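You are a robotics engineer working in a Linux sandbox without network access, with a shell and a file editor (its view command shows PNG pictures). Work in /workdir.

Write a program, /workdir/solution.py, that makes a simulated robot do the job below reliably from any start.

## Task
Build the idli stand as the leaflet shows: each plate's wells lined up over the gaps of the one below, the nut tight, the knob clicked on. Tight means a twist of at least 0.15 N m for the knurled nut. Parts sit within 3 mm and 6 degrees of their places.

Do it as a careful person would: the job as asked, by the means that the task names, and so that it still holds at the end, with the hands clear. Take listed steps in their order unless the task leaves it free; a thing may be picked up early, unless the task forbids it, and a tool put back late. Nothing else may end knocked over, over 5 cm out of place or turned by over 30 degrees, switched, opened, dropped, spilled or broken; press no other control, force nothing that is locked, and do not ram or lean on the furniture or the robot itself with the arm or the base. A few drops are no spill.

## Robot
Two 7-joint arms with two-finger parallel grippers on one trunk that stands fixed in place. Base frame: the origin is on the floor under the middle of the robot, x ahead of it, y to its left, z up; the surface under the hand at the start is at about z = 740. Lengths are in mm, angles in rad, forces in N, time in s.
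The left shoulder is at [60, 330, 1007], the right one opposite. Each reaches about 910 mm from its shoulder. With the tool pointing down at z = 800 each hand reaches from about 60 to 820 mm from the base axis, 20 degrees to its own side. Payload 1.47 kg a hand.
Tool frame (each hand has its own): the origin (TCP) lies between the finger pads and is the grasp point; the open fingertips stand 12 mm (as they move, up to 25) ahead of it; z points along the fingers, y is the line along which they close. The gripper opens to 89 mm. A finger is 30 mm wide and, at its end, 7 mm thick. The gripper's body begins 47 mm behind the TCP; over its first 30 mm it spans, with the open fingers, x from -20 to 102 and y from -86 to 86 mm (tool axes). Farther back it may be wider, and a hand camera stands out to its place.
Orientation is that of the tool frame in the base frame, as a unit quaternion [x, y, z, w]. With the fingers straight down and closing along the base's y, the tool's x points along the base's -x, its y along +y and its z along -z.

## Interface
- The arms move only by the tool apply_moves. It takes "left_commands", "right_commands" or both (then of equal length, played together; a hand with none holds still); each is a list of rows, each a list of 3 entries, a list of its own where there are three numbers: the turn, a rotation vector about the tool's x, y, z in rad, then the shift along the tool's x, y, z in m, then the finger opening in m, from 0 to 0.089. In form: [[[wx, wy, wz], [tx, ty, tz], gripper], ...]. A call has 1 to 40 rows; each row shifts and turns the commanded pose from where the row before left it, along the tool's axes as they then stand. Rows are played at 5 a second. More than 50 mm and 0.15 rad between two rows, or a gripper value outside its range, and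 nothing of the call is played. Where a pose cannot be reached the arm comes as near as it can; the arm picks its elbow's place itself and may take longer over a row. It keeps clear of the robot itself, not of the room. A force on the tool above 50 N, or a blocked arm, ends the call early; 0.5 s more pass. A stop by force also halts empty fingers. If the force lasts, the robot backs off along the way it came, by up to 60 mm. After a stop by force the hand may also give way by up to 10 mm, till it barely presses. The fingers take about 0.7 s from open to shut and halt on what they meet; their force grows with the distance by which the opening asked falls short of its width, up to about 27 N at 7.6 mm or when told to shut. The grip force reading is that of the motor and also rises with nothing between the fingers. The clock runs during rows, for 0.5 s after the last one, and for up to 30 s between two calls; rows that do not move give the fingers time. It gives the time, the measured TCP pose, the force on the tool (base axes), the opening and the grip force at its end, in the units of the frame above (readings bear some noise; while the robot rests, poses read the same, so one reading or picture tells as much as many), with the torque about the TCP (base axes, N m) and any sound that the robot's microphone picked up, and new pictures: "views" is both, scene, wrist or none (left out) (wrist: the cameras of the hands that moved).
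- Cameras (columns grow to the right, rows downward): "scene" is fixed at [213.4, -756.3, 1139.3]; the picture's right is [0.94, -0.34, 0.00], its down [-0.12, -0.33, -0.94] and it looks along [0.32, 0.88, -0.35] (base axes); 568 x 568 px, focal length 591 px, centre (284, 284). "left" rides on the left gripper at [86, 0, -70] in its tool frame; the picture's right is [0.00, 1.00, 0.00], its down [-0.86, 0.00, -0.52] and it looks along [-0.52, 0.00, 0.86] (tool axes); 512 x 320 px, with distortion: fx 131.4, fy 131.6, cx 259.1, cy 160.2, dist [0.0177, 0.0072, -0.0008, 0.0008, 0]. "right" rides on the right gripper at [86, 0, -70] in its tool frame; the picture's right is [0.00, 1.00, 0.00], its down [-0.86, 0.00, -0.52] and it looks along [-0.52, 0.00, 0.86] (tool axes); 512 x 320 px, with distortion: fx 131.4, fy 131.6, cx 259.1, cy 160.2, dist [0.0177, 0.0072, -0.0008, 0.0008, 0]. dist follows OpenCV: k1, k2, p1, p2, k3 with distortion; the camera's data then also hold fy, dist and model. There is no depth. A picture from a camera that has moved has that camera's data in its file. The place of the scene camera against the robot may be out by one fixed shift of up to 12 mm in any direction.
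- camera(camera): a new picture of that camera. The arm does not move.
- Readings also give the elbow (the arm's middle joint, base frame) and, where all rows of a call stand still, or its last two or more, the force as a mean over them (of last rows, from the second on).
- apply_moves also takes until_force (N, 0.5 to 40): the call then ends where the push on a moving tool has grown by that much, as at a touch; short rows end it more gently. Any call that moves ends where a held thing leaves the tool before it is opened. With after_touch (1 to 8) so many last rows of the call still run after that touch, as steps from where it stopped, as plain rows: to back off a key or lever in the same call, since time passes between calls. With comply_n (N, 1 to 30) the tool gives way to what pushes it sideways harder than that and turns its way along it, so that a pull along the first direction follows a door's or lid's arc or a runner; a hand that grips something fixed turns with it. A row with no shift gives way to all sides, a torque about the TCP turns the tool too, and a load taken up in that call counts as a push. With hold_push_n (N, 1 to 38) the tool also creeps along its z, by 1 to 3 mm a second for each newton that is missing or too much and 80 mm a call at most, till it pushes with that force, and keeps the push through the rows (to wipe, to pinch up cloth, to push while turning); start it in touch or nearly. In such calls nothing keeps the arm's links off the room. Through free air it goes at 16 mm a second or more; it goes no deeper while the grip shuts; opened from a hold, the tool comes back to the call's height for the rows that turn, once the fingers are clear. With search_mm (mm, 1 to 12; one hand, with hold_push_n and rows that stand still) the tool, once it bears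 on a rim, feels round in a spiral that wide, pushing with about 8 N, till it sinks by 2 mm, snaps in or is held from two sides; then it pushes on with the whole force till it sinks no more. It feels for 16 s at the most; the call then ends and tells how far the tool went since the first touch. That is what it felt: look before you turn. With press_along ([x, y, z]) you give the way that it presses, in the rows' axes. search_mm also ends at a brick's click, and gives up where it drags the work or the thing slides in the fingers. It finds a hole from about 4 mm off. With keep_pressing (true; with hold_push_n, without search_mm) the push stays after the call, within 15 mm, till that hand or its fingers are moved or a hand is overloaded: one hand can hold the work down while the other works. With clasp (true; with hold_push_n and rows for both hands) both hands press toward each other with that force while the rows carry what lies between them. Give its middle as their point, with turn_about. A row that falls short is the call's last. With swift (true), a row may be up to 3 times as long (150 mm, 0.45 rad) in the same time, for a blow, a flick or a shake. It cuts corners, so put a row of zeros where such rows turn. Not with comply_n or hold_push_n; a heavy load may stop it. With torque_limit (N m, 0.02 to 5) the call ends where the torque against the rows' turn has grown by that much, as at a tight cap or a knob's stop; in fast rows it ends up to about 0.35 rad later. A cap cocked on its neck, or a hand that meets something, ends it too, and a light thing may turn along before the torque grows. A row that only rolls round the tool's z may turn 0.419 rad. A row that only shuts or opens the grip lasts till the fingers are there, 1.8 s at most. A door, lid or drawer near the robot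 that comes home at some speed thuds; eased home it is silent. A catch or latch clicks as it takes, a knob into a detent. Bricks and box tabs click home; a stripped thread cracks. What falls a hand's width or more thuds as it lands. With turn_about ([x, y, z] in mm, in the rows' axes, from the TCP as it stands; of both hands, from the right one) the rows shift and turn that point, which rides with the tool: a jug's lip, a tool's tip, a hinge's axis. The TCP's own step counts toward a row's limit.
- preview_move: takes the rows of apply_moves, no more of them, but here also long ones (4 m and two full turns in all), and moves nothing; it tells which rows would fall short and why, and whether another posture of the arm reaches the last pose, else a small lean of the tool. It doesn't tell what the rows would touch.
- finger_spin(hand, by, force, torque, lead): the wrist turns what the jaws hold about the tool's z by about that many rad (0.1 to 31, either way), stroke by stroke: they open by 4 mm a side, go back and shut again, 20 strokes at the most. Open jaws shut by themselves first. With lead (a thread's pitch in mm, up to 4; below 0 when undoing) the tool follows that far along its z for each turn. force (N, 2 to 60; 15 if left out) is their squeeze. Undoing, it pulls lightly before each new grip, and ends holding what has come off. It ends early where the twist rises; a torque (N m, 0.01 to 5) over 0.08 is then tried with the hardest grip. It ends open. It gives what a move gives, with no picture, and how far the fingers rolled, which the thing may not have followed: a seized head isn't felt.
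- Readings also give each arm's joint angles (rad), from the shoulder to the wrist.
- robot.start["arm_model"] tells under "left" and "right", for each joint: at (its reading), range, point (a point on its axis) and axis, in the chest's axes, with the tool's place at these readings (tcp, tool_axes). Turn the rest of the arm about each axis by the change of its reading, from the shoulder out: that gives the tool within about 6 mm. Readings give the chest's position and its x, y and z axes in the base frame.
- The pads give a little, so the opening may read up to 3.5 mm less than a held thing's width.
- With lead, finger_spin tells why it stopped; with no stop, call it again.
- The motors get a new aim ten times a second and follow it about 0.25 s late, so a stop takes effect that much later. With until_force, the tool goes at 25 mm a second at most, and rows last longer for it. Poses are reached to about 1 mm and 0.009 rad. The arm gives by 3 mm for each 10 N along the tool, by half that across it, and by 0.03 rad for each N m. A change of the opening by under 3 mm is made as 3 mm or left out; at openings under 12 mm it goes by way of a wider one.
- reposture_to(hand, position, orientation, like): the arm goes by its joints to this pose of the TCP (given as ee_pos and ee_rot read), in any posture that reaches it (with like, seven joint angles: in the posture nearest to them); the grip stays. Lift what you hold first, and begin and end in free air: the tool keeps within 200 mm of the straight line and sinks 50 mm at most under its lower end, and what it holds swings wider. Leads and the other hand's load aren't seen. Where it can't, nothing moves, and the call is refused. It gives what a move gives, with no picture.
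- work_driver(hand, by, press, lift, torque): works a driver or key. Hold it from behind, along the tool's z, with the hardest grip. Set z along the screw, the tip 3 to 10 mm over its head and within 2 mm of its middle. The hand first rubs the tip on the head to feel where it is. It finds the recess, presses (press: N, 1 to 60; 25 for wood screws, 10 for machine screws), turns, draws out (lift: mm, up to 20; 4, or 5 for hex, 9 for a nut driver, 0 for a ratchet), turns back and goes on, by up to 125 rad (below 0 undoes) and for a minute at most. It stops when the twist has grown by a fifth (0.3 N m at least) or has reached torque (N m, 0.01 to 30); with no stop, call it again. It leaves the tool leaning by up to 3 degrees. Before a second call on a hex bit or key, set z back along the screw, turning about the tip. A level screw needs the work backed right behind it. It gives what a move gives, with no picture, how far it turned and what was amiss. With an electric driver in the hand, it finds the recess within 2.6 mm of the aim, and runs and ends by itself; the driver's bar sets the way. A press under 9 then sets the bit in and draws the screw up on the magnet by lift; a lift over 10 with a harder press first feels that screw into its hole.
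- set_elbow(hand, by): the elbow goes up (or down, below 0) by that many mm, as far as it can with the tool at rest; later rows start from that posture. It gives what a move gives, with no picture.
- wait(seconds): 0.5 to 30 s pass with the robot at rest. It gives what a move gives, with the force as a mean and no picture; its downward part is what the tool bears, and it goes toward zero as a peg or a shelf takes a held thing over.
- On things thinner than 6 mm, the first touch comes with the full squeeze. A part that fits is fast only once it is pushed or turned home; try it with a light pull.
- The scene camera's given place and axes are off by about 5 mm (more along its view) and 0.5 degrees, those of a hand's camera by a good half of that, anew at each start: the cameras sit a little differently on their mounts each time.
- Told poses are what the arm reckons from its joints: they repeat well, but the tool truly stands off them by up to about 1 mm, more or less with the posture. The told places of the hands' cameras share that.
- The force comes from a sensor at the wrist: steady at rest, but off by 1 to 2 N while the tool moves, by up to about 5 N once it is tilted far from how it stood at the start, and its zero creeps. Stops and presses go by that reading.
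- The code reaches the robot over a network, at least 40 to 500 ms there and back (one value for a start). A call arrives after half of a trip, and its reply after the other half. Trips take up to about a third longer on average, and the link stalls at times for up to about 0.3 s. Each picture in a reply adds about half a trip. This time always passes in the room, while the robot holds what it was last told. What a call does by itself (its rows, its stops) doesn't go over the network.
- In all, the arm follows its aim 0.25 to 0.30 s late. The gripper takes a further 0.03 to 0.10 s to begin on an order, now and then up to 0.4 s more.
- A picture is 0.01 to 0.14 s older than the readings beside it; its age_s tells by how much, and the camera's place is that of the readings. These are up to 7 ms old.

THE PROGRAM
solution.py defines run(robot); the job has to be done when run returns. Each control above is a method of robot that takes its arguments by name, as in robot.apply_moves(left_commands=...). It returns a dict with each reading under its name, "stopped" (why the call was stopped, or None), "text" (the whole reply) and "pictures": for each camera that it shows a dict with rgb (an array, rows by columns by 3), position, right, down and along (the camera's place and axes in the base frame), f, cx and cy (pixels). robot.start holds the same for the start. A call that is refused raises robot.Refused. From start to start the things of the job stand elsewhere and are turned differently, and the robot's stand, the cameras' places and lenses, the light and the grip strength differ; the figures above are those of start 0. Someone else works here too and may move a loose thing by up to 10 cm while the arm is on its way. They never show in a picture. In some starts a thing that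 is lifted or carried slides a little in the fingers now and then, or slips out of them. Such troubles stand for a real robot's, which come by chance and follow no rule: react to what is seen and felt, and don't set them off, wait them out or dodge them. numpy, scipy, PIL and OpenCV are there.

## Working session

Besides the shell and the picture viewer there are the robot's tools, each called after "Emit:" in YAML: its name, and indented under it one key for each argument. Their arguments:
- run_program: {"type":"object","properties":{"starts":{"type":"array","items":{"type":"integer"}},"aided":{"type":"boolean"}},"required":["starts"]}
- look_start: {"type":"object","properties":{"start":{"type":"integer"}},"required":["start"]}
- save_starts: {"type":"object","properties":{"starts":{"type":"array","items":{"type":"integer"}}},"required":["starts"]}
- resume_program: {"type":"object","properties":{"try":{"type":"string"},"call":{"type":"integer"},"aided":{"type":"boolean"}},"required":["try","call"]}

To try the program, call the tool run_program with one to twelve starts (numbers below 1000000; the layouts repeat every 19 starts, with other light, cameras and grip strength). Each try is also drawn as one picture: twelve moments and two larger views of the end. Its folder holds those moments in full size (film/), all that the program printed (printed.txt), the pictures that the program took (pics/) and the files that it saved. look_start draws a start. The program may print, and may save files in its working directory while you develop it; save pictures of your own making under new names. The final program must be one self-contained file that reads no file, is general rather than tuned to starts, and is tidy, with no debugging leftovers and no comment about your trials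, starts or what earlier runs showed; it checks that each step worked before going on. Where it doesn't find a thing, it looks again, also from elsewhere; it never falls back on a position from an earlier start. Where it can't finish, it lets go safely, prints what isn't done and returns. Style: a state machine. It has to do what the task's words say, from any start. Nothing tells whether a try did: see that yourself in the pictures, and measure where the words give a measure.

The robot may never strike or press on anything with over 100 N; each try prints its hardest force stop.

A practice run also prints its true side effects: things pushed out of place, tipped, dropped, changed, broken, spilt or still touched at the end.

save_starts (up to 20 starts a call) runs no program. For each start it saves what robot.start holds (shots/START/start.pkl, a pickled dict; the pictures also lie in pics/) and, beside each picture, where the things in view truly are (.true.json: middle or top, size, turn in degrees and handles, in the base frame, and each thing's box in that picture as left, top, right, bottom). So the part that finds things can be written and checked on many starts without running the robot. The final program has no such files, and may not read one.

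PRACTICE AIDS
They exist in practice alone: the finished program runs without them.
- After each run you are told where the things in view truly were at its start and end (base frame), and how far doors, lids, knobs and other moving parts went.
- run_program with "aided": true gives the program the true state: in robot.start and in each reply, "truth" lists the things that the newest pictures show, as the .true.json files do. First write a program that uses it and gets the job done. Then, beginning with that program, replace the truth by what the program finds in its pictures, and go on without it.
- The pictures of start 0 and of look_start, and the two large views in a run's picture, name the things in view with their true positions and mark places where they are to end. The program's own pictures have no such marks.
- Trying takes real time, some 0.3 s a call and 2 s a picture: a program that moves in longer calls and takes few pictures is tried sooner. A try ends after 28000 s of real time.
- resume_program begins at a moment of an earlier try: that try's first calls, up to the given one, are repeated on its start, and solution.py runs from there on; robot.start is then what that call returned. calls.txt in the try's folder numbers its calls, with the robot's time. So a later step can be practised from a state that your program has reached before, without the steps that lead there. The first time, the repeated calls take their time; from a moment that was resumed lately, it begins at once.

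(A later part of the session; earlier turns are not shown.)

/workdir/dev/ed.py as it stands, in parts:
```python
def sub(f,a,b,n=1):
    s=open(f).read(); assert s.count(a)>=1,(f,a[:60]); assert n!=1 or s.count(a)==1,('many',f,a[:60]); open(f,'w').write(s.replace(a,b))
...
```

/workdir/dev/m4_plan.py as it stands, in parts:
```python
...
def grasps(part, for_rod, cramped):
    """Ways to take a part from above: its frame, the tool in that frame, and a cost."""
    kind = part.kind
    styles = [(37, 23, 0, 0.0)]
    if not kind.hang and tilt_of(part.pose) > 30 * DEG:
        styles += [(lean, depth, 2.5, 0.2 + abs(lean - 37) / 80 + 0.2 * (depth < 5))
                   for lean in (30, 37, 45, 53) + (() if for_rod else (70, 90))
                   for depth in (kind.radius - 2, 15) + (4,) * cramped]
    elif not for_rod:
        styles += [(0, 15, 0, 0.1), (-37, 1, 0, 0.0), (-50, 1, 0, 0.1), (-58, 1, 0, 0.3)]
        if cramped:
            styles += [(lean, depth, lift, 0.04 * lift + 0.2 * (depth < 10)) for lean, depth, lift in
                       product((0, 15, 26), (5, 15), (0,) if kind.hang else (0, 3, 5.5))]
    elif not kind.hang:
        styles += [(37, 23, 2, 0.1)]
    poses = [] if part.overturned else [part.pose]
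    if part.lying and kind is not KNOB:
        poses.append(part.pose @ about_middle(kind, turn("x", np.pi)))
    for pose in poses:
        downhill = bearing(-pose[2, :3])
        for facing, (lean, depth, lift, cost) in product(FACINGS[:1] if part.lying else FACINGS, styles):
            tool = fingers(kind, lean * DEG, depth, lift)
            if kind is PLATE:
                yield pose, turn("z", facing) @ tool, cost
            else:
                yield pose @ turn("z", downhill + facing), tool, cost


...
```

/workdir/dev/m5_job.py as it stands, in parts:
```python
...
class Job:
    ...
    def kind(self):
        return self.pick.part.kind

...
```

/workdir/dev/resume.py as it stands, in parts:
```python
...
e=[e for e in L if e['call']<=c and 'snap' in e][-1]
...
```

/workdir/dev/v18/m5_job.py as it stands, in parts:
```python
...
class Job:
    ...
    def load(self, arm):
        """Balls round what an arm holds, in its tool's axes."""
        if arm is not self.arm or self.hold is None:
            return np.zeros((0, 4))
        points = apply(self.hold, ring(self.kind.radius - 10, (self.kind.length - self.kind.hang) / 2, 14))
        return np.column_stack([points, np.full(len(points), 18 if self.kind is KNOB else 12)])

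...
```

```bash
cd /workdir/dev; cat m3_find.py; cat d_log.py d_run.py m6_run.py build.sh resume.py
```

```text
# ---------------------------------------------------------------------------- finding things

CELL = 2.5
MAP_X, MAP_Y = np.arange(200, 970, CELL), np.arange(-500, 760, CELL)


class Ground:
    """Maps of what lies at one height, fused from pictures taken from above.

    Colours are judged against the table's own green, which takes out each camera's cast."""

    def __init__(self, views, z):
        self.points = np.stack(np.meshgrid(MAP_X, MAP_Y, [z], indexing="ij"), -1)[:, :, 0]
        total, weights = 0.0, 1e-6
        for view in views:
            pixels = view.project(self.points)
            seen = sample(view.open, pixels) > 0.99
            if seen.sum() < 1000:
                continue
            red, green, blue = np.moveaxis(np.log(sample(view.rgb, pixels) + 12), -1, 0)
            tints = np.stack([red - green, blue - green, (red + green + blue) / 3], -1)
            shown = tints[seen]
            table = np.median(shown[shown[:, 0] <= np.percentile(shown[:, 0], 20)], 0)
            red, blue, light = np.moveaxis(tints - table, -1, 0)
            grey = 0.6 * red + 0.8 * blue
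            layers = np.clip([(grey - 0.03) / 0.07 * (red < 0.4), (-grey - 0.1) / 0.15, (-light - 0.3) / 0.4,
                              (red - blue - 0.3) / 0.1 * (np.abs(grey) < 0.14), (red - 0.38) / 0.1 * (grey > 0)], 0, 1)
            rays = np.moveaxis(self.points - view.eye, -1, 0)
            weight = seen * (300 / np.linalg.norm(rays, axis=0)) ** 6
            total, weights = total + weight * np.vstack([layers, rays / rays[2]]), weights + weight
        self.seen = np.pad((weights > 1e-3)[3:-3, 3:-3], 3).astype(np.float32)
        self.steel, self.brass, self.dark, wood, self.cloth, *self.sight = (total / weights).astype(np.float32)
        self.floor = np.where(self.mean(wood, 0, 8) > 0.45, BOARD_Z, TABLE_Z)

    def mean(self, layer, inner, outer, share=0.6):
        """A layer's mean over a ring round each cell; it fades where less than a share of that was seen."""
        cells = np.arange(-int(outer / CELL), int(outer / CELL) + 1)
        distance = CELL * np.hypot(cells[:, None], cells)
        kernel = ((distance >= inner) & (distance <= outer)).astype(np.float32)
        return (cv2.filter2D(layer * self.seen, -1, kernel)
                / np.maximum(cv2.filter2D(self.seen, -1, kernel), share * kernel.sum()))

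    def blobs(self, score, least, apart):
        """The places where a score peaks, the best first."""
        score, found = cv2.GaussianBlur(score, (0, 0), 0.8), []
        while score.max() > least:
            found.append(self.points[np.unravel_index(score.argmax(), score.shape)])
            score[np.linalg.norm(self.points - found[-1], axis=-1) < apart] = 0
        return found

    def discs(self, radius):
        return self.blobs(self.mean(self.steel, radius - 10, radius) - self.mean(self.steel, radius, radius + 10)
                          - (1 - self.mean(self.steel, 0, radius - 10)), 0.18, 30)

    def spots(self, layer, least):
        return self.blobs(self.mean(layer, 0, 8) - self.mean(layer, 15, 22), least, 18)

    def at(self, layer, points):
        cells = (np.asarray(points)[..., :2] - [MAP_X[0], MAP_Y[0]]) / CELL
        return ndimage.map_coordinates(layer, np.moveaxis(cells, -1, 0), order=0, mode="nearest")

    def standing(self, kind, place):
        """A small part that shows at a place of the map, upright on the table or on a board."""
        floor = np.median(self.at(self.floor, place + ring(kind.radius + 10, 0, 15)))
        sight = np.array([self.at(layer, [place])[0] for layer in self.sight])
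        middle = place + sight * (floor + 0.65 * kind.length - place[2])
        return Part(kind, shift(*middle[:2], floor))


def find_leaflet(views):
    """The frame at the middle of the leaflet's lower edge, x to its back; None if not seen."""
    ground, best = Ground(views, TABLE_Z + 3), (0.7, None)
    along = np.arange(-LEAFLET_WIDTH / 2, LEAFLET_WIDTH / 2, 2 * CELL)
    for yaw in np.arange(-20, 21) * DEG:
        kernel = np.zeros((101, 191), np.float32)
        for back, sign in ((6, 1), (12, 1), (-6, -1), (-12, -1)):
            cells = np.rint((back * heading(yaw) + along[:, None] * heading(yaw + np.pi / 2)) / CELL).astype(int)
            kernel[cells[:, 0] + 50, cells[:, 1] + 95] += sign / (2 * len(along))
        score = cv2.filter2D(ground.steel, -1, kernel, borderType=cv2.BORDER_REPLICATE)
        if score.max() > best[0]:
            best = score.max(), shift(*ground.points[np.unravel_index(score.argmax(), score.shape)]) @ turn("z", yaw)
    return best[1]


def near_views(views, point, count=3):
    """The views that show a point best."""
    def worth(view):
        pixels = view.project(point + ring(25, 0, 8))
        return sample(view.open, pixels[None]).mean() / np.linalg.norm(view.eye - point) ** 2
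    return sorted(views, key=worth)[-count:]


def best_yaw(pose, views, height=0.0):
    """A plate's frame, turned so that its wells lie on the most edges."""
    outline = (WELLS + STEAM_HOLES).raised(height)
    return max(pose @ turn("z", np.arange(0, WELL_PITCH, 4 * DEG)),
               key=lambda turned: support(outline, turned, views, 1.5).mean())


def measure_disc(guesses, views):
    """A disc near the best guess at its rim: the share of the rim and of the wells that show, and the disc
    taken as a plate and as the hood."""
    views, close = near_views(views, guesses[0][:3, 3], 5), near_views(views, guesses[0][:3, 3])
    rims = [fit(RIM, guess, close, [3, 3, 4, 0.07, 0.07, 0]) for guess in guesses]
    rim, _ = max(rims, key=lambda found: found[1].mean() - 0.1 * tilt_of(found[0]))
    plate, _ = fit(PLATE.shape, best_yaw(rim @ shift(0, 0, -PLATE.rim_z), close), close, [2, 2, 1, 0.03, 0.03, 0.04])
    hood, _ = fit(HOOD.shape, rim @ shift(0, 0, -HOOD.rim_z), close, [2, 2, 2, 0.04, 0.04, 0])
    return np.sort(support(RIM, rim, views))[1:].mean(), support(WELLS, plate, close).max(), Part(PLATE, plate), Part(HOOD, hood)


def edge_planes(view, points):
    """For a grid in space, the planes in which a picture shows edges through it, as 3 x 3 tensors."""
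    colour = view.rgb @ OPPONENT / (cv2.blur(view.rgb.mean(2), (7, 7))[..., None] + 25)
    slopes = np.stack(np.gradient(colour, axis=(1, 0)), -1)
    tensor = cv2.GaussianBlur((np.swapaxes(slopes, -1, -2) @ slopes).reshape(*colour.shape[:2], 4), (0, 0), 0.8)
    tensor *= (cv2.erode(view.open, np.ones((5, 5))) / (tensor[..., 0] + tensor[..., 3] + 0.04 ** 2))[..., None]
    pixels = view.project(points).astype(np.float32)
    moves = np.stack(np.gradient(pixels, axis=(0, 1, 2)), -1)
    moves /= np.linalg.norm(moves, axis=(-1, -2), keepdims=True) + 1e-6
    seen = sample(tensor, pixels.reshape(len(pixels), -1, 2)).reshape(*points.shape[:3], 2, 2)
    return np.swapaxes(moves, -1, -2) @ seen @ moves


def leaning_rims(views, centre, in_air):
    """The likeliest frames for the rim of a disc that rests near the stand, at whatever tilt."""
    step = 5.0
    across, reach = np.arange(-56, 57) * step, int(PLATE.radius / step) + 1
    points = centre + np.stack(np.meshgrid(across, across, TABLE_Z + step * np.arange(36), indexing="ij"), -1)
    planes = sum(edge_planes(view, points) for view in views).reshape(*points.shape[:3], 9) * in_air(points)[..., None]
    rim, inner, found = ring(PLATE.radius - 1, 0, 24), across[reach:-reach], []
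    for tilt in np.arange(0, 82, 9) * DEG:
        for pose in turn("z", np.linspace(0, 2 * np.pi, int(40 * np.sin(tilt)) + 1, endpoint=False)) @ turn("y", tilt):
            cells = np.rint(apply(pose, rim) / step).astype(int)
            first = np.array([reach, reach, -cells[:, 2].min()])
            score = sum(planes[i:i + len(inner), j:j + len(inner), k:k + 7]
                        @ (np.eye(3) - 2.5 * np.outer(way, way)).astype(np.float32).ravel()
                        for (i, j, k), way in zip(first + cells, apply(pose, unit(np.cross(UP, rim)))))
            score[np.hypot(inner[:, None], inner) < 55] = 0
            for cell in np.argwhere((score == ndimage.maximum_filter(score, 9)) & (score > 0.6 * score.max())):
                found.append((score[tuple(cell)], placed(pose, points[tuple(first + cell)])))
    best = []
    for _, pose in sorted(found, key=lambda entry: -entry[0]):
        if len(best) < 6 and all(np.linalg.norm((pose - other)[:3, 2:] * [70, 1]) > 25 for other in best):
            best.append(pose)
    return best


def find_discs(ground, views, wanted, fallen):
    """The plates and the hood, of those that lie flat and the fallen; one under another is to be left till later."""
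    tips = [shift(0, 0, 10) @ turn("z", way * DEG) @ turn("y", 0.2) for way in (0, 90, 180, 270)]
    flat = [measure_disc([shift(*place) @ guess for guess in [np.eye(4), shift(0, 0, -8)] + tips], views)
            for place in ground.discs(PLATE.radius)[:12]]
    best = []
    for shown, wells, plate, hood in sorted(flat + fallen, key=lambda found: -found[0]):
        if shown > 0.3 and all(np.linalg.norm(plate.middle - other.middle) > 45 for _, other, _ in best):
            plate.doubt = hood.doubt = 3 * max(0.0, 0.58 - shown)
            best.append((wells, plate, hood))
    best = sorted(best[:sum(kind.hang > 0 for kind in wanted)], key=lambda found: found[0])
    discs = [hood if n == 0 and (wells < 0.45 or PLATE not in wanted) else plate for n, (wells, plate, hood) in enumerate(best)]
    for one, other in combinations(discs, 2):
        if np.linalg.norm((one.middle - other.middle)[:2]) < 2 * PLATE.radius - 12:
            min(one, other, key=lambda disc: disc.middle[2] + 30 * tilt_of(disc.pose)).doubt += 1.5
    return discs


def find_parts(ground, views, wanted, fallen):
    """The loose parts in pictures from above."""
    parts = find_discs(ground, views, wanted, fallen)
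    parts += [ground.standing(SPACER, place) for place in ground.spots(ground.brass, 0.15)]
    steel = ground.steel.copy()
    for part in parts:
        steel[np.linalg.norm((ground.points - part.middle)[..., :2], axis=-1) < part.kind.radius + 4] = 0
    crowded = ground.mean(np.maximum(steel, 2 * ground.cloth), 23, 31, 0.3)
    score = ground.mean(steel, 0, 12, 0.9) - 2.5 * crowded - 0.6 * (1 - ground.mean(ground.seen, 23, 31, 1))
    places = ground.blobs(score, 0.35, 32)[:5] if KNOB in wanted else []
    darkness = [ground.at(ground.dark, place + ring(7, 0, 12)).mean() for place in places]
    black = np.clip(sum(darkness[:2]) / 2, 0.12, 0.45) if NUT in wanted else -1
    for place, dark in zip(places, darkness):
        parts.append(ground.standing(KNOB if dark > black else NUT, place))
        parts[-1].doubt = 2 * max(0.0, 0.7 - ground.at(score, [place])[0])
    return parts


def about_middle(kind, rotation):
    return shift(0, 0, kind.length / 2) @ rotation @ shift(0, 0, -kind.length / 2)


def measure_part(part, views):
    """A part's pose from close pictures, and the share of its outline that each of them shows."""
    kind = part.kind
    if kind.hang:
        def settle(outline, rim):
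            pose, _ = fit(outline, rim @ shift(0, 0, -kind.rim_z), views, [3, 3, 4, 0.05, 0.05, 0.03 * (kind is PLATE)])
            return fit(outline, pose, views, [1.5, 1.5, 2, 0.03, 0.03, 0.02 * (kind is PLATE)])

        upright = settle(kind.shape, part.rim)
        if kind is PLATE and not part.measured:
            upright = best_fit([upright, settle(kind.shape, Part(kind, best_yaw(upright[0], views)).rim)])
        if fit(HUB, upright[0], views, [1, 1, 1, 0, 0, 0])[1].mean() > 0.33:
            return upright
        return best_fit([upright, settle(kind.underside, part.rim @ turn("x", np.pi))])
    known = fit(kind.shape, part.pose, views, [2, 2, 2, *[0.05 * (tilt_of(part.pose) > 0)] * 2, 0])
    if part.measured and known[1].mean() > 0.7:
        return known
    upright, _ = best_fit(fit(kind.shape, shift(*part.middle - kind.length / 2 * UP + offset), views, [4, 4, 3, 0, 0, 0])
                          for offset in np.vstack([np.outer((0, -9, 9), UP), ring(10, 0, 4)]))
    upright = fit(kind.shape, upright, views, [2, 2, 2, 0, 0, 0])
    tips = [turn("z", way) @ turn("y", tilt * DEG) for tilt, count in ((16, 6), (40, 8), (65, 10), (90, 12))
            for way in np.arange(count) * 2 * np.pi / count]
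    fits = [fit(kind.shape, upright[0] @ about_middle(kind, tip), views, [3, 3, 3, 0.12, 0.12, 0]) for tip in tips]
    fits.sort(key=lambda found: -found[1].mean())
    tipped = best_fit(fits[:1] + [fit(kind.shape, pose, views, [2, 2, 2, 0.15, 0.15, 0]) for pose, _ in fits[:5]])
    found = tipped if tilt_of(tipped[0]) > 8 * DEG and tipped[1].mean() > upright[1].mean() + 0.03 else upright
    return known if part.measured and known[1].mean() > found[1].mean() - 0.03 else found


def measure_held(kind, expected, view):
    """Where a part lies in the fingers, and the share of its outline that the picture shows there.

    The camera sees a small part from the side, so it tells no more than its height."""
    if not kind.hang:
        return fit(kind.shape, expected, [view], [0, 0, 2, 0, 0, 0])
    spin = 0.05 * (kind is PLATE)
    closing = expected[:3, :3].T @ view.tool[:3, 1]
    steady = fit(kind.shape, expected, [view], [0, 0, 0.7, 0, 0, spin])
    spread = [3, 3, 3, 0.06, 0.06, spin] if kind is PLATE else [3, 0.3, 3, 0.005, 0.06, 0]
    slid = best_fit(fit(kind.shape, expected @ about_middle(kind, twist(np.r_[0, 0, 0, angle * closing])), [view], spread)
                    for angle in np.arange(-16, 17, 8) * DEG)
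    return slid if slid[1][0] > steady[1][0] + 0.12 else steady

import pickle, time
class Spy:
    """dev only: logs replies"""
    def __init__(self, robot):
        self._r=robot; self.start=robot.start; self.Refused=robot.Refused; self.log=[]; self.tag='start'; self.n=0; self.truth=robot.start.get('truth'); self.extra={}; self.out=open('trace.txt','w')
        self.note('start',{},robot.start)
    def say(self,s): self.out.write(s+'\n'); self.out.flush()
    def note(self,name,kw,r):
        e={k:v for k,v in r.items() if k not in('pictures','truth')}
        e.update(call=self.n,name=name,tag=self.tag,kw={k:(v if 'commands' not in k else len(v)) for k,v in kw.items()},extra=dict(self.extra))
        if getattr(self,'__dict__').get('job') and self.job.hold is not None: e['hold']=self.job.hold.copy()
        if r.get('pictures'):
            e['truth']=r.get('truth')
            e['pictures']={c:{**p,'rgb':cv2.imencode('.png',p['rgb'],[cv2.IMWRITE_PNG_COMPRESSION,1])[1]} for c,p in r['pictures'].items()}
        if r.get('truth'): self.truth=r['truth']
        self.log.append(e)
    def __getattr__(self,name):
        f=getattr(self._r,name)
        def g(**kw):
            self.n+=1; r=f(**kw); self.note(name,kw,r); return r
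        return g
    def save(self): pickle.dump(self.log,open('log.pkl','wb'))

import io, zlib, base64
RESUME=None
INJECT={}
UPTO=99
def freeze(job):
    names={id(v):k for k,v in globals().items() if isinstance(v,(Kind,type)) and k[0].isupper() and k not in('Enum','Rotation') or k=='MOUNT'}
    class P(pickle.Pickler):
        def persistent_id(s,o):
            if o is job.robot: return '@robot'
            if isinstance(o,State): return '@S'+o.name
            if isinstance(o,dict) and 'clock' in o: return '@reply'
            if isinstance(o,Ground): return ('@G',np.packbits(o.floor>TABLE_Z).tobytes())
            return names.get(id(o))
    b=io.BytesIO(); P(b).dump(job.__dict__); return zlib.compress(b.getvalue())
def thaw(data,robot):
    class U(pickle.Unpickler):
        def persistent_load(s,p):
            if p=='@robot': return robot
            if p=='@reply': return dict(robot.start)
            if p[0]=='@G':
                g=Ground.__new__(Ground); g.floor=TABLE_Z+9.0*np.unpackbits(np.frombuffer(p[1],np.uint8))[:len(MAP_X)*len(MAP_Y)].reshape(len(MAP_X),-1); return g
            return State[p[2:]] if p[:2]=='@S' else globals()[p]
    job=Job.__new__(Job); job.__dict__=U(io.BytesIO(zlib.decompress(data))).load(); return job
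def _wrap_all():
    import functools
    g=globals()
    for st in State:
        name=st.name.lower(); f=getattr(Job,name)
        def w(self,f=f,name=name):
            r=self.robot; r.tag=name; r.job=self; r.extra=dict(step=len(self.world.stack),kind=self.pick.part.kind.name if self.pick else None)
            if self.troubles>INJECT.get('most',99) and name=='choose': return State.FINISH
            if len(self.world.stack)>=UPTO and name=='choose': return State.FINISH
            r.log[-1].setdefault('snap',(name,freeze(self)))
            t0=time.process_time(); out=f(self); a=self.arm; x=''
            if name=='choose' and out is State.APPROACH: p=self.pick; x='%s %s %s cost %.2f %s'%(p.part.kind.name,p.arm.side,p.part.middle,p.cost,'' if p.goal.on_rod else 'STAGE')
            if name=='survey': x=str(self.world.stand[:2,3])+' '+' '.join('%s(%.0f,%.0f)'%(p.kind.name[0],*p.middle[:2]) for p in self.world.parts)
            if name in('grasp',): x='open %.1f'%a.opening
            if name in('thread','seat','click'): x='%s %s'%(self.held[:3,3],a.reply.get('heard') or '')
            if name in('screw','tighten'): x='%s %s'%(a.pose[:3,3],a.reply['stopped'])
            r.say('[%d t%.0f c%d cpu%.0f] %s %s'%(len(self.world.stack),a.reply['clock'],r.n,time.process_time()-t0,name,x)); return out
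        setattr(Job,name,w)
    def rec(name,f,fmt):
        def w(*a):
            out=f(*a); SPY.say('     %s %s'%(name,fmt(a,out))); SPY.log[-1].setdefault('fits',[]).append((name,a[0].pose.copy() if name=='part' else a[1].copy(),out)); return out
        return w
    g['measure_part']=rec('part',measure_part,lambda a,o:'%s tilt %.0f %s'%(o[0][:3,3],tilt_of(o[0])/DEG,(o[1]*100).round()))
    g['measure_held']=rec('held',measure_held,lambda a,o:'%s %.1f deg %s'%((np.linalg.inv(a[1])@o[0])[:3,3],apart(a[1],o[0])[1]/DEG,(o[1]*100).round()))
    World.measure_stand=rec('stand',World.measure_stand,lambda a,o:'%s yaw %.1f %.0f'%(o[0][:2,3],yaw_of(o[0])/DEG,o[1]*100))
    feel=Arm.feel
    def f2(self,goal,force,stride):
        f0=self.read('wrist_force'); out=feel(self,goal,force,stride); j=SPY.job
        if SPY.tag in('thread','seat','click') or out: SPY.say('     feel %s %s dF %s'%(out,(j.held if j.hold is not None else self.pose)[:3,3],self.read('wrist_force')-f0))
        return out
    Arm.feel=f2
    move=Arm.move; done=set(); dice=np.random.default_rng(int(SPY.start['pictures']['left']['rgb'].sum()) if SPY.start.get('pictures') else INJECT.get('seed',0))
    first=dice.integers(*INJECT.get('first',(0,1)))
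    def m2(self,*keys,**kw):
        j=SPY.job; n=len(j.world.stack)
        if (INJECT and SPY.tag=='carry' and self.load and len(keys)==1 and apart(self.aim,keys[0])[0]>50 and n>=first and n not in done
                and self.load.name[0] in INJECT.get('kinds','pshnk')):
            done.add(n); d=apart(self.aim,keys[0])[0]; s=INJECT.get('at',dice.uniform(10,d+22))
            poses=self.steps([keys[0]],25); end=moved(keys[0],-(s-d)*UP) if s>d else None
            k=len(poses) if end is not None else int(round(s/d*len(poses)))
            poses=poses+[end]*5 if end is not None else (poses+poses[-1:]*3)[:k+3]
            k+=3 if end is not None else 1
            steps=np.linalg.inv([self.aim]+poses[:-1])@poses; w=self.load.width
            rows=[[Rotation.from_matrix(x[:3,:3]).as_rotvec().tolist(),(x[:3,3]/1000).tolist(),(w+12)/1000*(i>=k)] for i,x in enumerate(steps)]
            SPY.say('!! INJECT %s %.0f of %.0f'%(self.load.name,s,d))
            self.reply=self.robot.apply_moves(**{self.side+'_commands':rows}); self.aim=self.pose
            self.play([self.aim]*3)
        return move(self,*keys,**kw)
    Arm.move=m2
def run(robot):
    global SPY
    np.set_printoptions(precision=1,suppress=True,linewidth=190)
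    SPY=robot=Spy(robot); _wrap_all()
    if RESUME: job=thaw(base64.b64decode(RESUME[1]),robot); job.state=State[RESUME[0].upper()]; robot.n=RESUME[2]
    else: job=Job(robot)
    globals()['print']=lambda s:(SPY.say('!! '+s),s[0].isupper() and __import__('builtins').print(s[:40]))
    try: job.run()
    except Exception:
        import traceback; print(traceback.format_exc()[-90:]); SPY.say(traceback.format_exc())
    SPY.log[0]['mounts']={a.side:a.mount for a in job.arms}; robot.save()


def run(robot):
    Job(robot).run()
#!/bin/bash
# build.sh dev | final
cd /workdir/dev; M="m0_head.py m1_arm.py m3_view.py m3_fit.py m3_shape.py m3_find.py m2_hand.py m4_plan.py m5_job.py"
if [ "$1" = final ]; then cat $M m6_run.py > ../solution.py; else cat $M d_log.py ${2:-d_run.py} > ../solution.py; fi; python3 -m py_compile ../solution.py
# resume.py run start call : builds solution.py to go on from the last state change at or before that call
import sys,glob,pickle,base64,os
run,st,c=map(int,sys.argv[1:4]); L=pickle.load(open(glob.glob(f'/workdir/runs/{run:03d}_start{st}/log.pkl')[0],'rb'))
e=[e for e in L if e['call']<=c and 'snap' in e][-1]
os.system('./build.sh dev'); open('../solution.py','a').write('\nRESUME=%r\n'%((e['snap'][0],base64.b64encode(e['snap'][1]).decode(),e['call']),))
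print('resume at call',e['call'],e['snap'][0],'t',e['clock'])
```

```bash
cd /workdir/dev; sed -n 345,356p m4_plan.py; cat ed.py t_choose.py t_survey.py tr.sh t_drop.py
```

```text
    def room(self, poses, balls, pillars):
        """The least gap between things and balls that ride on the tool, for each path."""
        return self.world.clearance(apply(np.array(poses), balls[:, :3]), balls[:, 3], pillars + self.columns).min(-1)

    def floor_cost(self, tool, balls):
        points = apply(tool, balls[:, :3])
        under = points[:, 2] - balls[:, 3] - self.world.ground.at(self.world.ground.floor, points)
        return crowding(under, np.where(balls[:, 3] < 10, 2, 10)).max()

    def efforts(self, arm, starts, paths):
        """What it costs an arm to follow tool paths from postures, and the postures in which it ends."""
        track, miss = arm.model.follow(np.array(starts), np.array(paths))
def sub(f,a,b,n=1):
    s=open(f).read(); assert s.count(a)>=1,(f,a[:60]); assert n!=1 or s.count(a)==1,('many',f,a[:60]); open(f,'w').write(s.replace(a,b))
def between(f,a,b,new):
    s=open(f).read(); i=s.index(a); j=s.index(b,i+1) if b else len(s); open(f,'w').write(s[:i]+new+s[j:])
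# t_choose.py run start call ... : what would be planned after this survey
from t_rims import *
def show(p):
    if not p: return 'NONE'
    z=p.grasp[:3,2]; return '%s %s %s %s tilt %.0f cost %.2f tool z %s y %s skew %d -> %s'%(p.arm.side,p.part.kind.name,'RIM' if p.by_rim else 'rod' if p.goal.on_rod else 'spot',p.part.middle.round(),tilt_of(p.part.pose)/DEG,p.cost,z.round(1),p.grasp[:3,1].round(1),p.skew,p.goal.position.round())
if __name__=='__main__':
  a=list(map(int,sys.argv[2:]))
  for st,c in zip(a[::2],a[1::2]):
    run=int(sys.argv[1]); L=loadrun(run,st); M=L[0]['mounts']; i,j=[s for s in surveys(L) if s[0]>=c][0]; job=world_at(L,i); w=job.world
    V=[mkview(e,s,M[s]) for e in L[i+1:j] for s in e.get('pictures',{}) if s!='scene']; T=truth_of(L[i+1:j]); w.update(V); k=STEPS[len(w.stack)]
    for p in w.parts:
        t=min(T,key=lambda t:np.linalg.norm(t['centre']-p.middle))
        if p.kind.hang and t['tilt']>90: p.pose=p.rim@turn('x',np.pi)@shift(0,0,-p.kind.rim_z)
        if p.kind is k and not k.hang and w.distance_of(p)<130:
            p.pose,sh=measure_part(p,near_views(V,p.middle)); p.pose=moved(p.pose,t['centre']-p.middle)
    w.parts=[p for p in w.parts if p.kind is not k or w.distance_of(p)<130 or p.overturned or setattr(p,'kind',replace(k))]
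    t0=time.time(); p=job.planner.choose(k,job.arm); print(st,c,'seat',w.seat_z,['r%.0f'%w.distance_of(x) for x in w.parts if x.kind is k],show(p),'%.0fs'%(time.time()-t0),flush=True)
# t_survey.py run [starts] : redo every survey, compare with the truth
from t_lib import *
import io,zlib
src=open('d_run.py').read(); exec(src[src.index('def thaw'):src.index('def _wrap_all')])
class Rb: pass
def surveys(L):
    for i in range(len(L)-1):
        if L[i+1]['tag']=='survey' and 'snap' in L[i]:
            j=i+2
            while j<len(L) and L[j]['tag']=='survey' and 'snap' not in L[j-1]: j+=1
            yield i,j
def world_at(L,i):
    r=Rb(); r.start=L[i]; return thaw(L[i]['snap'][1],r)
def truth_of(es):
    T={}
    for e in es:
        for t in e.get('truth') or []:
            if t['name'] in KN:
                for k in [k for k,o in T.items() if o['name']==t['name'] and np.linalg.norm(np.subtract(o['centre'],t['centre']))<5]: del T[k]
                T[len(T),e['call'],tuple(t['centre'])]=t
    return list(T.values())
if __name__=='__main__':
  run=int(sys.argv[1])
  for st in list(map(int,sys.argv[2:])) or starts(run):
    L=loadrun(run,st); M=L[0]['mounts']; once=set()
    for i,j in surveys(L):
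        es=L[i+(i>0):j]; V=[mkview(e,s,M[s]) for e in es for s in e.get('pictures',{}) if s!='scene']
        w=world_at(L,i).world
        if len(V)<5 or (len(w.stack),w.ground is None) in once: continue
        once.add((len(w.stack),w.ground is None)); w.update(V); T=truth_of(es); out=[]
        if w.stand is None: print(st,i,'NO STAND'); continue
        T=[t for t in T if np.linalg.norm(np.array(t['centre'][:2])-w.stand[:2,3])>6]; used=set()
        for t in T:
            c=[p for p in w.parts if np.linalg.norm((p.middle-t['centre'])[:2])<14 and p.kind is KN[t['name']]]
            if not c: out.append('MISS %s %s tilt %d'%(t['name'].split()[-1],t['centre'],t['tilt']))
            else:
                used.add(id(c[0]))
                if c[0].doubt>0.25 or abs(tilt_of(c[0].pose)/DEG-min(t['tilt'],180-t['tilt']))>6 and c[0].kind.hang: out.append('%s d%.1f tilt %.0f/%d'%(c[0].kind.name,c[0].doubt,tilt_of(c[0].pose)/DEG,t['tilt']))
        out+=['FALSE %s %s d%.1f'%(p.kind.name,p.middle.round(),p.doubt) for p in w.parts if id(p) not in used]
        if out: print(st,i,len(w.stack),'; '.join(out),flush=True)
#!/bin/bash
# tr.sh run : troubles of each start
for d in /workdir/runs/$(printf %03d $1)_start*; do echo "== ${d##*_}"; awk '/^\[/{last=$1" "$3} /^!!/{s=substr($0,4,95); if(s==p){n++}else{if(n)print "    x" n+1; n=0; print "  " last " " s}; p=s} /STAGE/{print "  " $0} /Traceback|Error/{print} END{if(n)print "    x" n+1}' $d/trace.txt; done
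# t_drop.py run : where dropped things came to lie
from t_survey import *
import re
def drops(run,st):
    L=loadrun(run,st); tr=open(f'/workdir/runs/{run:03d}_start{st}/trace.txt').read().split('\n'); out=[]; last=0
    for n,l in enumerate(tr):
        m=re.match(r'\[(\d+) t\d+ c(\d+)',l)
        if m: step,last=int(m[1]),int(m[2])
        if 'left the fingers' in l: out.append((step,last,tr[n-1][10:] if 'INJECT' in tr[n-1] else 'real '+l[3:30]))
    return L,out
if __name__=='__main__':
  run=int(sys.argv[1])
  for st in list(map(int,sys.argv[2:])) or starts(run):
    L,D=drops(run,st); S=list(surveys(L))
    for n,(step,c,what) in enumerate(D):
        nxt=[(i,j) for i,j in S if i>c and (n+1==len(D) or i<=D[n+1][1])]
        if not nxt: print(st,step,c,what,'-> no survey'); continue
        i,j=nxt[0]; w=world_at(L,i).world; k=STEPS[step]
        if len(w.stack)>step: print(st,step,c,what,'-> regripped'); continue
        T=[t for t in truth_of(L[i+1:j]) if KN[t['name']] is k and np.linalg.norm(np.array(t['centre'][:2])-w.stand[:2,3])>4 and all(np.linalg.norm(p.middle-t['centre'])>12 for p in w.parts)]
        later=max(e['extra'].get('step',0) for e in L[j:]+L[-1:])>step
        print(st,step,'c%d'%i,what,'->',[('r%.0f'%np.linalg.norm(np.array(t['centre'][:2])-w.stand[:2,3]),'z%.0f'%t['centre'][2],'tilt%d'%t['tilt']) for t in T],'seat',w.seat_z,'OK' if later else '')
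```

```bash
cd /workdir/dev; cat > /tmp/e7.py <<'E'
import sys; sys.path.insert(0,'.')
from ed import *
sub('m4_plan.py','under = points[:, 2] - balls[:, 3]','under = points[..., 2] - balls[:, 3]')
sub('m4_plan.py','for depth in (kind.radius - 2, 15) + (4,) * cramped]','for depth in (kind.radius - 2, 15, 4)[:3 if cramped else 2]]')
E
python3 /tmp/e7.py; ./build.sh dev; export OMP_NUM_THREADS=1; (python3 t_choose.py 21 99 98 100 306 103 161 103 343 104 153 105 228 106 411 107 386 112 312 > /tmp/a.txt 2>&1 &) ; python3 t_choose.py 21 95 129 99 304 99 514 100 185 101 81 102 394 103 235 104 231 106 223 107 305 108 64; python3 t_choose.py 20 78 364; sleep 20; cat /tmp/a.txt
```

```text
95 129 seat 777.0 ['r61'] right spacer rod [507. 117. 779.] tilt 107 cost 1.29 tool z [ 0.9 -0.1 -0.5] y [-0.1 -1.   0. ] skew 0 -> [568. 110. 777.] 1s
99 304 seat 825.0 ['r79', 'r123'] left spacer spot [523. 223. 758.] tilt 0 cost 2.14 tool z [-0.2 -0.8 -0.5] y [-1.   0.3  0. ] skew 0 -> [486. -70. 748.] 1s
99 514 seat 849.0 ['r51'] right spacer rod [578.  61. 843.] tilt 0 cost 0.58 tool z [ 0.2  0.6 -0.8] y [-1.   0.3  0. ] skew 0 -> [576. 112. 849.] 2s
100 185 seat 825.0 ['r88'] NONE 0s
101 81 seat 777.0 ['r28'] right spacer spot [564. 124. 775.] tilt 0 cost 0.18 tool z [-0.2  0.7 -0.6] y [1.  0.3 0. ] skew 0 -> [438. -17. 748.] 3s
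102 394 seat 873.0 ['r73'] NONE 6s
103 235 seat 825.0 ['r49'] left spacer rod [640. 141. 819.] tilt 0 cost 0.60 tool z [ 0.2 -0.6 -0.8] y [1.  0.3 0. ] skew 0 -> [601. 111. 825.] 1s
104 231 seat 801.0 ['r59'] left spacer rod [499.  69. 793.] tilt 0 cost 0.72 tool z [-0.3 -0.5 -0.8] y [ 0.9 -0.5  0. ] skew 0 -> [440.  66. 801.] 2s
106 223 seat 801.0 ['r78'] NONE 0s
107 305 seat 849.0 ['r68'] left spacer rod [513. 182. 839.] tilt 91 cost 1.21 tool z [ 0.1 -0.7 -0.7] y [-1.  -0.1 -0. ] skew 0 -> [515. 114. 849.] 1s
108 64 seat 777.0 ['r28'] left spacer rod [660. 172. 775.] tilt 0 cost 0.62 tool z [ 0.2  0.6 -0.8] y [-1.   0.3  0. ] skew 0 -> [660. 200. 777.] 1s
78 364 seat 886.0 ['r269'] right hood RIM [683. -33. 752.] tilt 179 cost 0.52 tool z [ 0.4  0.7 -0.6] y [-0.3 -0.5 -0.8] skew 0 -> [494.  31. 748.] 1s
99 98 seat 790.0 ['r79'] right plate rod [500. 142. 765.] tilt 19 cost 1.15 tool z [ 0.8 -0.2 -0.6] y [ 0.2  1.  -0.1] skew 0 -> [573. 112. 790.] 1s
100 306 seat 838.0 ['r85'] right plate rod [404. 180. 800.] tilt 44 cost 1.00 tool z [ 0.3 -0.  -1. ] y [-0.9 -0.2 -0.3] skew 0 -> [433.  99. 838.] 0s
103 161 seat 814.0 ['r115'] right plate RIM [591.  -3. 765.] tilt 162 cost 0.34 tool z [ 0.8 -0.  -0.6] y [ 0.5 -0.4  0.8] skew 0 -> [494. -69. 748.] 1s
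103 343 seat 838.0 ['r105', 'r121'] left plate rod [672. 191. 791.] tilt 35 cost 1.01 tool z [ 0.2 -0.1 -1. ] y [-0.7  0.7 -0.2] skew 0 -> [602. 112. 838.] 1s
104 153 seat 790.0 ['r79'] right plate rod [371.  28. 768.] tilt 21 cost 1.08 tool z [ 0.7 -0.3 -0.7] y [0.7 0.7 0.3] skew 0 -> [439.  67. 790.] 1s
105 228 seat 838.0 ['r194'] right plate RIM [579. 179. 754.] tilt 179 cost 0.88 tool z [ 0.8 -0.3 -0.6] y [ 0.5 -0.2  0.8] skew 0 -> [ 544. -169.  748.] 1s
106 411 seat 838.0 ['r118'] left plate rod [615. 225. 789.] tilt 33 cost 0.88 tool z [ 0.4 -0.1 -0.9] y [-0.7  0.6 -0.4] skew 0 -> [615. 107. 838.] 1s
107 386 seat 862.0 ['r128'] left plate rod [591. 216. 787.] tilt 29 cost 1.03 tool z [ 0.1 -0.8 -0.6] y [ 0.8  0.5 -0.5] skew 0 -> [514. 113. 862.] 1s
112 312 seat 862.0 ['r184'] left plate RIM [411. 296. 752.] tilt 178 cost 1.82 tool z [-0.6 -0.5 -0.6] y [-0.5 -0.4  0.8] skew 0 -> [343. -69. 748.] 1s
```

```bash
cd /workdir/dev; export OMP_NUM_THREADS=1; (timeout 550 python3 t_survey.py 20 > /tmp/a.txt 2>&1 &) ; timeout 500 python3 t_plan.py 29 35 22 | tail -45; sleep 5; cat /tmp/a.txt
```

```text
29 10  pL0.9 sL0.6 pL0.9 sL0.6 pL0.9 sL0.6 pL1.0 sR0.6 pR0.9 sR0.7 hR0.9 nR0.2* nR0.6 kR0.6 27s
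35 16  pL0.9 sL0.6 pL0.9 sL0.6 pL0.9 sL0.6 pL0.9 sL0.6 pL1.0 sL0.7 hL0.9 nR0.6 kR0.6 30s
22 3  pL0.9 sL0.6 pL0.9 sL0.6 pL0.9 sL0.6 pL0.9 sR0.7 pR1.0 sR1.8* sR0.6 hR0.9 nR0.6 kR0.7 24s
90 337 10 MISS hood [755.0, 213.0, 789.0] tilt 35; FALSE hood [680. 132. 793.] d0.4
```

```bash
cd /workdir/dev; python3 resume.py 21 105 229; grep -n "c2[0-9][0-9]" ../runs/021_start105/trace.txt | head -20; head -5 ../runs/021_start105/calls.txt; sed -n 226,232p ../runs/021_start105/calls.txt
```

```text
resume at call 228 survey t 578.1
122:[5 t508 c200 cpu0] thread [662.4   4.9 915.5] 
127:[5 t532 c208 cpu0] seat [662.3   5.1 824.3] 
129:[6 t536 c210 cpu0] release 
130:[6 t536 c210 cpu1] choose plate left [696.8 273.5 760.5] cost 0.90 
133:[6 t555 c218 cpu1] approach 
135:[6 t566 c223 cpu0] grasp open 19.8
139:[6 t578 c228 cpu0] recover 
142:[6 t628 c255 cpu3] survey [661.1   2.8] p(500,373) h(695,-255) p(579,178) s(760,145) s(627,407) n(756,-400) n(847,-343)
143:[6 t628 c255 cpu1] choose plate right [579.2 178.1 761.7] cost 0.90 
146:[6 t643 c260 cpu1] approach 
149:[6 t653 c265 cpu0] recover 
153:[6 t699 c289 cpu4] survey [661.1   3.9] p(500,373) h(695,-255) p(579,181) s(760,145) s(627,407) k(737,-372) n(848,-345)
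154:[6 t699 c289 cpu1] choose plate right [578.6 180.7 763.5] cost 0.90 
157:[6 t722 c297 cpu1] approach 
1 1.6 s reposture_to
2 3.2 s reposture_to
3 5.3 s reposture_to
4 7.4 s reposture_to
5 9.6 s reposture_to
226 574.6 s apply_moves
227 576.5 s apply_moves
228 578.1 s apply_moves
229 579.8 s apply_moves
230 581.5 s apply_moves
231 583.1 s reposture_to
232 584.9 s reposture_to
```

```bash
cd /workdir/dev; echo "UPTO=7; INJECT=dict(most=3,kinds='')" >> ../solution.py; cat /tmp/a.txt
```

```text
90 337 10 MISS hood [755.0, 213.0, 789.0] tilt 35; FALSE hood [680. 132. 793.] d0.4
```

Emit:
resume_program:
  try: "021_start105"
  call: 228
  aided: true

```text
start 105: the program ran to its end; ended at 811 s after 103 calls; force stops 0; side effects: none; picture: runs/022_start105/film.png
truly, at the start (base frame, mm): idli stand foot middle [661.0, 5.0, 832.0], turned -10.0 degrees; idli plate middle [500.0, 374.0, 759.0], turned 174.0 degrees; brass spacer middle [627.0, 408.0, 755.0], turned -118.0 degrees; idli plate middle [543.0, 189.0, 759.0], turned 165.0 degrees; brass spacer middle [685.0, 150.0, 759.0], turned 90.0 degrees; idli plate middle [697.0, 275.0, 759.0], turned 130.0 degrees; brass spacer middle [761.0, 146.0, 757.0], turned 94.0 degrees; idli plate middle [543.0, -169.0, 759.0], turned -170.0 degrees; brass spacer middle [685.0, -130.0, 759.0], turned 90.0 degrees; idli plate middle [543.0, -341.0, 759.0], turned 115.0 degrees; brass spacer middle [685.0, -380.0, 759.0], turned 90.0 degrees; drip hood middle [697.0, -255.0, 759.0], turned 90.0 degrees; knurled nut middle [849.0, -344.0, 746.0], turned -110.0 degrees; black lifting knob middle [737.0, -373.0, 764.0], turned 42.0 degrees; striped tea towel middle [166.0, 780.0, 987.0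], its own corners [[307.0, 787.0, 862.0], [32.0, 793.0, 861.0], [32.0, 771.0, 870.0], [305.0, 775.0, 869.0]], 6% lying open; folded orange t-shirt middle [635.0, -794.0, 771.0], turned -89.0 degrees
truly, at the end (base frame, mm): idli stand foot middle [662.0, 4.0, 832.0], turned -10.0 degrees; idli plate middle [663.0, 4.0, 839.0], turned -136.0 degrees; idli plate middle [662.0, 4.0, 767.0], turned 164.0 degrees; idli plate middle [579.0, 180.0, 759.0], turned -52.0 degrees; brass spacer middle [761.0, 146.0, 757.0], turned 94.0 degrees; idli plate middle [663.0, 3.0, 791.0], turned -136.0 degrees; idli plate middle [663.0, 3.0, 815.0], turned 164.0 degrees; drip hood middle [697.0, -255.0, 759.0], turned 90.0 degrees; knurled nut middle [849.0, -344.0, 746.0], turned -110.0 degrees; black lifting knob middle [737.0, -373.0, 764.0], turned 42.0 degrees; plate board middle [620.0, 275.0, 749.0], turned -90.0 degrees; hood board middle [620.0, -255.0, 749.0], turned -90.0 degrees
Not done: spacer (step 8), plate (step 9
```

```bash
cd /workdir/dev; cat ../runs/022_start105/trace.txt; ls ../runs/022_start105/ ../runs/022_start105/pics | head -50; cat t_show.py t_pics.py
```

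```text
     stand [662.6   3.3] yaw 14.1 66
     stand [663.    3.6] yaw 14.2 60
[6 t674 c281 cpu12] survey [662.6   3.3] h(697,-255) p(580,180) p(500,373) s(762,145) s(627,407) k(739,-375) n(852,-346)
[6 t674 c281 cpu1] choose plate right [579.7 179.9 761. ] cost 0.89 
     part [580.7 179.7 760.3] tilt 179 [50. 52.]
[6 t699 c287 cpu1] approach 
[6 t699 c287 cpu1] choose plate left [500.2 373.3 762.4] cost 1.22 
     part [499.7 373.5 758. ] tilt 0 [76. 82.]
     part [499.7 373.5 758. ] tilt 0 [76. 81. 79.]
[6 t725 c298 cpu1] approach 
     held [-0.  -0.  -0.3] 6.3 deg [61.]
[6 t735 c303 cpu0] grasp open 19.8
     held [ 0.   0.  -0.3] 0.5 deg [59.]
     held [-0.   0.   0.1] 0.7 deg [63.]
     stand [661.9   3.4] yaw 13.7 70
[6 t747 c306 cpu1] carry 
     feel False [662.3   2.4 917.2] dF [ 0.3  0.3 -0.1]
[6 t759 c311 cpu0] thread [662.3   2.4 917.2] 
     feel True [662.2   2.7 892.1] dF [-0.2 -0.2  0. ]
     held [ 0.  0. -0.] 0.1 deg [62.]
     feel True [661.9   2.6 892. ] dF [0.2 0.2 0. ]
     held [ 0.  0. -0.] 0.1 deg [62.]
     feel False [662.9   1.7 888.3] dF [ 0.1  0.1 -0.1]
     feel False [663.    1.7 844. ] dF [0.  0.5 0.2]
     feel True [662.9   2.2 837.7] dF [ 0.  -0.2  1. ]
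     held [0.  0.  0.1] 0.4 deg [60.]
[6 t798 c325 cpu1] seat [662.9   2.2 837.8] 
     stand [662.6   2.8] yaw -46.5 62
[7 t803 c327 cpu0] release 
!! Not done: spacer (step 8), plate (step 9), spacer (step 10), hood (step 11), nut (step 12), knob (step 13)
[7 t811 c331 cpu0] finish 
../runs/022_start105/:
calls.txt
film
film.png
log.pkl
pics
printed.txt
solution.py
trace.txt

../runs/022_start105/pics:
279_left.json
279_left.png
281_left.json
281_left.png
283_left.json
283_left.png
285_left.json
285_left.png
287_left.json
287_left.png
294_left.json
294_left.png
298_left.json
298_left.png
311_right.json
311_right.png
313_right.json
313_right.png
316_right.json
316_right.png
318_right.json
318_right.png
321_right.json
321_right.png
325_right.json
325_right.png
330_right.json
330_right.png
335_right.json
335_right.png
336_right.json
336_right.png
346_left.json
346_left.png
347_left.json
347_left.png
348_left.json
348_left.png
353_left.json
# usage: t_show.py run start c0 c1  -> prints the calls
import sys; sys.argv+=[]
from t_lib import *
run,st,c0,c1=map(int,sys.argv[1:5]); L=loadrun(run,st)
for e in L:
    if c0<=e['call']<=c1:
        kw=e['kw']; s='left' if ('left_commands' in kw or kw.get('hand')=='left') else 'right'
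        k={a.replace('_commands',''):b for a,b in kw.items() if a not in('position','orientation','like','hand')}
        print(e['call'],e['tag'][:6],e['name'][:5],k,e.get(s+'_ee_pos'),'F',e.get(s+'_wrist_force'),'o',e.get(s+'_opening'),e.get(s+'_gripper_force'),(e.get('stopped') or '')[:50],e.get('heard') or '', ('M',e.get(s+'_moment')) if len(sys.argv)>5 else '')
# usage: t_pics.py run start calls... -> crops round the tool centre
from t_lib import *
run,st=map(int,sys.argv[1:3]); L=loadrun(run,st); M=L[0]['mounts']; ims=[];lab=[]
half=int(os.environ.get('H',50)); k=int(os.environ.get('K',3))
for e in L:
    if str(e['call']) in sys.argv[3:]:
        for c in e.get('pictures',{}):
            if c=='scene': continue
            v=mkview(e,c,M[c]); ims.append(zoom(v,[],apply(v.tool,[[0,0,22]])[0],half,k)); lab.append(e['call'])
mont(ims,int(os.environ.get('C',4)),'/tmp/m.png',labels=lab)
```

```bash
cd /workdir/dev; head -2 ../runs/022_start105/calls.txt; tail -2 ../runs/022_start105/calls.txt; python3 resume.py 22 105 326; python3 - <<'E'
import pickle
L=pickle.load(open('/workdir/runs/022_start105/log.pkl','rb'))
print([(e['call'],e['snap'][0]) for e in L if 'snap' in e])
E
```

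```text
1 1.6 s reposture_to
2 3.2 s reposture_to
330 808.6 s reposture_to
331 810.6 s reposture_to
resume at call 325 release t 798.3
[(0, 'survey'), (281, 'choose'), (287, 'choose'), (298, 'grasp'), (303, 'carry'), (306, 'thread'), (311, 'seat'), (325, 'release'), (327, 'finish')]
```

```bash
cd /workdir/dev; echo "UPTO=9; INJECT=dict(most=2,kinds='')" >> ../solution.py; python3 -m py_compile ../solution.py && echo ok
```

```text
ok
```

Emit:
resume_program:
  try: "022_start105"
  call: 325
  aided: true

```text
start 105: the program ran to its end; ended at 1422 s after 298 calls; force stops 0; side effects: none; picture: runs/023_start105/film.png
truly, at the start (base frame, mm): idli stand foot middle [661.0, 5.0, 832.0], turned -10.0 degrees; idli plate middle [500.0, 374.0, 759.0], turned 174.0 degrees; brass spacer middle [627.0, 408.0, 755.0], turned -118.0 degrees; idli plate middle [543.0, 189.0, 759.0], turned 165.0 degrees; brass spacer middle [685.0, 150.0, 759.0], turned 90.0 degrees; idli plate middle [697.0, 275.0, 759.0], turned 130.0 degrees; brass spacer middle [761.0, 146.0, 757.0], turned 94.0 degrees; idli plate middle [543.0, -169.0, 759.0], turned -170.0 degrees; brass spacer middle [685.0, -130.0, 759.0], turned 90.0 degrees; idli plate middle [543.0, -341.0, 759.0], turned 115.0 degrees; brass spacer middle [685.0, -380.0, 759.0], turned 90.0 degrees; drip hood middle [697.0, -255.0, 759.0], turned 90.0 degrees; knurled nut middle [849.0, -344.0, 746.0], turned -110.0 degrees; black lifting knob middle [737.0, -373.0, 764.0], turned 42.0 degrees; striped tea towel middle [166.0, 780.0, 987.0], its own corners [[307.0, 787.0, 862.0], [32.0, 793.0, 861.0], [32.0, 771.0, 870.0], [305.0, 775.0, 869.0]], 6% lying open; folded orange t-shirt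 middle [635.0, -794.0, 771.0], turned -89.0 degrees
truly, at the end (base frame, mm): idli stand foot middle [661.0, 4.0, 832.0], turned -10.0 degrees; idli plate middle [500.0, 375.0, 759.0], turned 167.0 degrees; brass spacer middle [515.0, -135.0, 755.0], turned -108.0 degrees; idli plate middle [661.0, 5.0, 767.0], turned 164.0 degrees; idli plate middle [579.0, 180.0, 759.0], turned -52.0 degrees; brass spacer middle [761.0, 146.0, 757.0], turned 94.0 degrees; idli plate middle [662.0, 4.0, 791.0], turned -136.0 degrees; idli plate middle [662.0, 4.0, 815.0], turned 164.0 degrees; brass spacer middle [661.0, 4.0, 831.0], turned 104.0 degrees; drip hood middle [697.0, -255.0, 759.0], turned 90.0 degrees; knurled nut middle [849.0, -344.0, 746.0], turned -110.0 degrees; black lifting knob middle [737.0, -373.0, 764.0], turned 42.0 degrees; striped tea towel middle [166.0, 780.0, 987.0], its own corners [[307.0, 787.0, 862.0], [32.0, 793.0, 861.0], [32.0, 771.0, 870.0], [305.0, 775.0, 869.0]], 6% lying open; plate board middle [620.0, 275.0, 749.0], turned -90.0 degrees; hood board middle [620.0, -255.0, 749.0], turned -90.0 degrees
Not done: spacer (step 8), plate (step 9
```

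```bash
cd /workdir/dev; cat ../runs/023_start105/trace.txt | cut -c1-170
```

```text
     stand [662.1   2.3] yaw 6.0 36
[7 t798 c328 cpu0] release 
[7 t798 c328 cpu1] choose spacer left [762.4 144.9 755.5] cost 0.58 
     part [760.2 145.8 751.1] tilt 14 [77. 78.]
[7 t811 c333 cpu1] approach 
[7 t811 c333 cpu2] choose spacer left [627.4 407.4 755.5] cost 0.63 
     part [627.9 406.6 748.6] tilt 0 [76. 79.]
     part [627.8 406.6 748.7] tilt 0 [77. 79. 75.]
[7 t828 c339 cpu2] approach 
     held [-0.   0.   0.3] 0.0 deg [74.]
[7 t838 c344 cpu0] grasp open 19.8
     held [ 0.   0.  -0.1] 0.0 deg [74.]
     held [ 0.   0.  -0.3] 0.0 deg [67.]
     stand [662.1   2.9] yaw 58.3 38
!! carry: the stand is not where it was seen
[7 t850 c348 cpu0] recover 
     feel True [ 544.2 -169.1  748.4] dF [0.3 0.2 0.6]
[7 t862 c352 cpu0] set_down 
     stand [661.8   4. ] yaw 28.6 32
[7 t951 c401 cpu4] survey [661.8   4. ] p(579,179) p(500,374) s(762,145) s(545,-167) n(853,-347) k(738,-374)
[7 t951 c401 cpu2] choose spacer right [ 545.  -167.4  755.5] cost 0.59 
     part [ 544.4 -165.6  747. ] tilt 0 [72. 78.]
     part [ 544.3 -165.6  747.4] tilt 0 [72. 76. 71.]
[7 t972 c408 cpu1] approach 
     held [0. 0. 1.] 0.0 deg [68.]
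[7 t982 c413 cpu0] grasp open 20.1
     held [0. 0. 0.] 0.0 deg [63.]
     held [0. 0. 0.] 0.0 deg [59.]
     stand [662.5   6.4] yaw 48.5 31
!! carry: the stand is not where it was seen
[7 t992 c417 cpu0] recover 
     feel True [ 545.2 -170.4  748.5] dF [0.1 0.  0.6]
[7 t1004 c421 cpu0] set_down 
     stand [662.2   3.5] yaw 28.3 32
[7 t1112 c476 cpu4] survey [662.2   3.5] p(580,180) p(500,374) s(762,145) s(545,-170) k(739,-375) n(852,-346)
[7 t1112 c476 cpu2] choose spacer right [ 545.  -169.9  755.5] cost 0.59 
     part [ 545.7 -170.2  747.1] tilt 0 [74. 77.]
     part [ 545.7 -170.1  747.4] tilt 0 [73. 76. 68.]
[7 t1133 c483 cpu2] approach 
!! grasp: the spacer has left the fingers
[7 t1144 c489 cpu0] recover 
     stand [662.2   4.5] yaw 31.1 29
!! survey: the stand or the leaflet is not to be seen
[7 t1248 c544 cpu0] recover 
!! survey: the stand or the leaflet is not to be seen
[7 t1291 c563 cpu0] recover 
!! survey: the stand or the leaflet is not to be seen
[7 t1336 c585 cpu0] recover 
     stand [643.4 -10.2] yaw 5.5 29
!! survey: the stand or the leaflet is not to be seen
[7 t1383 c606 cpu0] recover 
!! survey: the stand or the leaflet is not to be seen
!! Not done: spacer (step 8), plate (step 9), spacer (step 10), hood (step 11), nut (step 12), knob (step 13)
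[7 t1422 c623 cpu0] finish 
```

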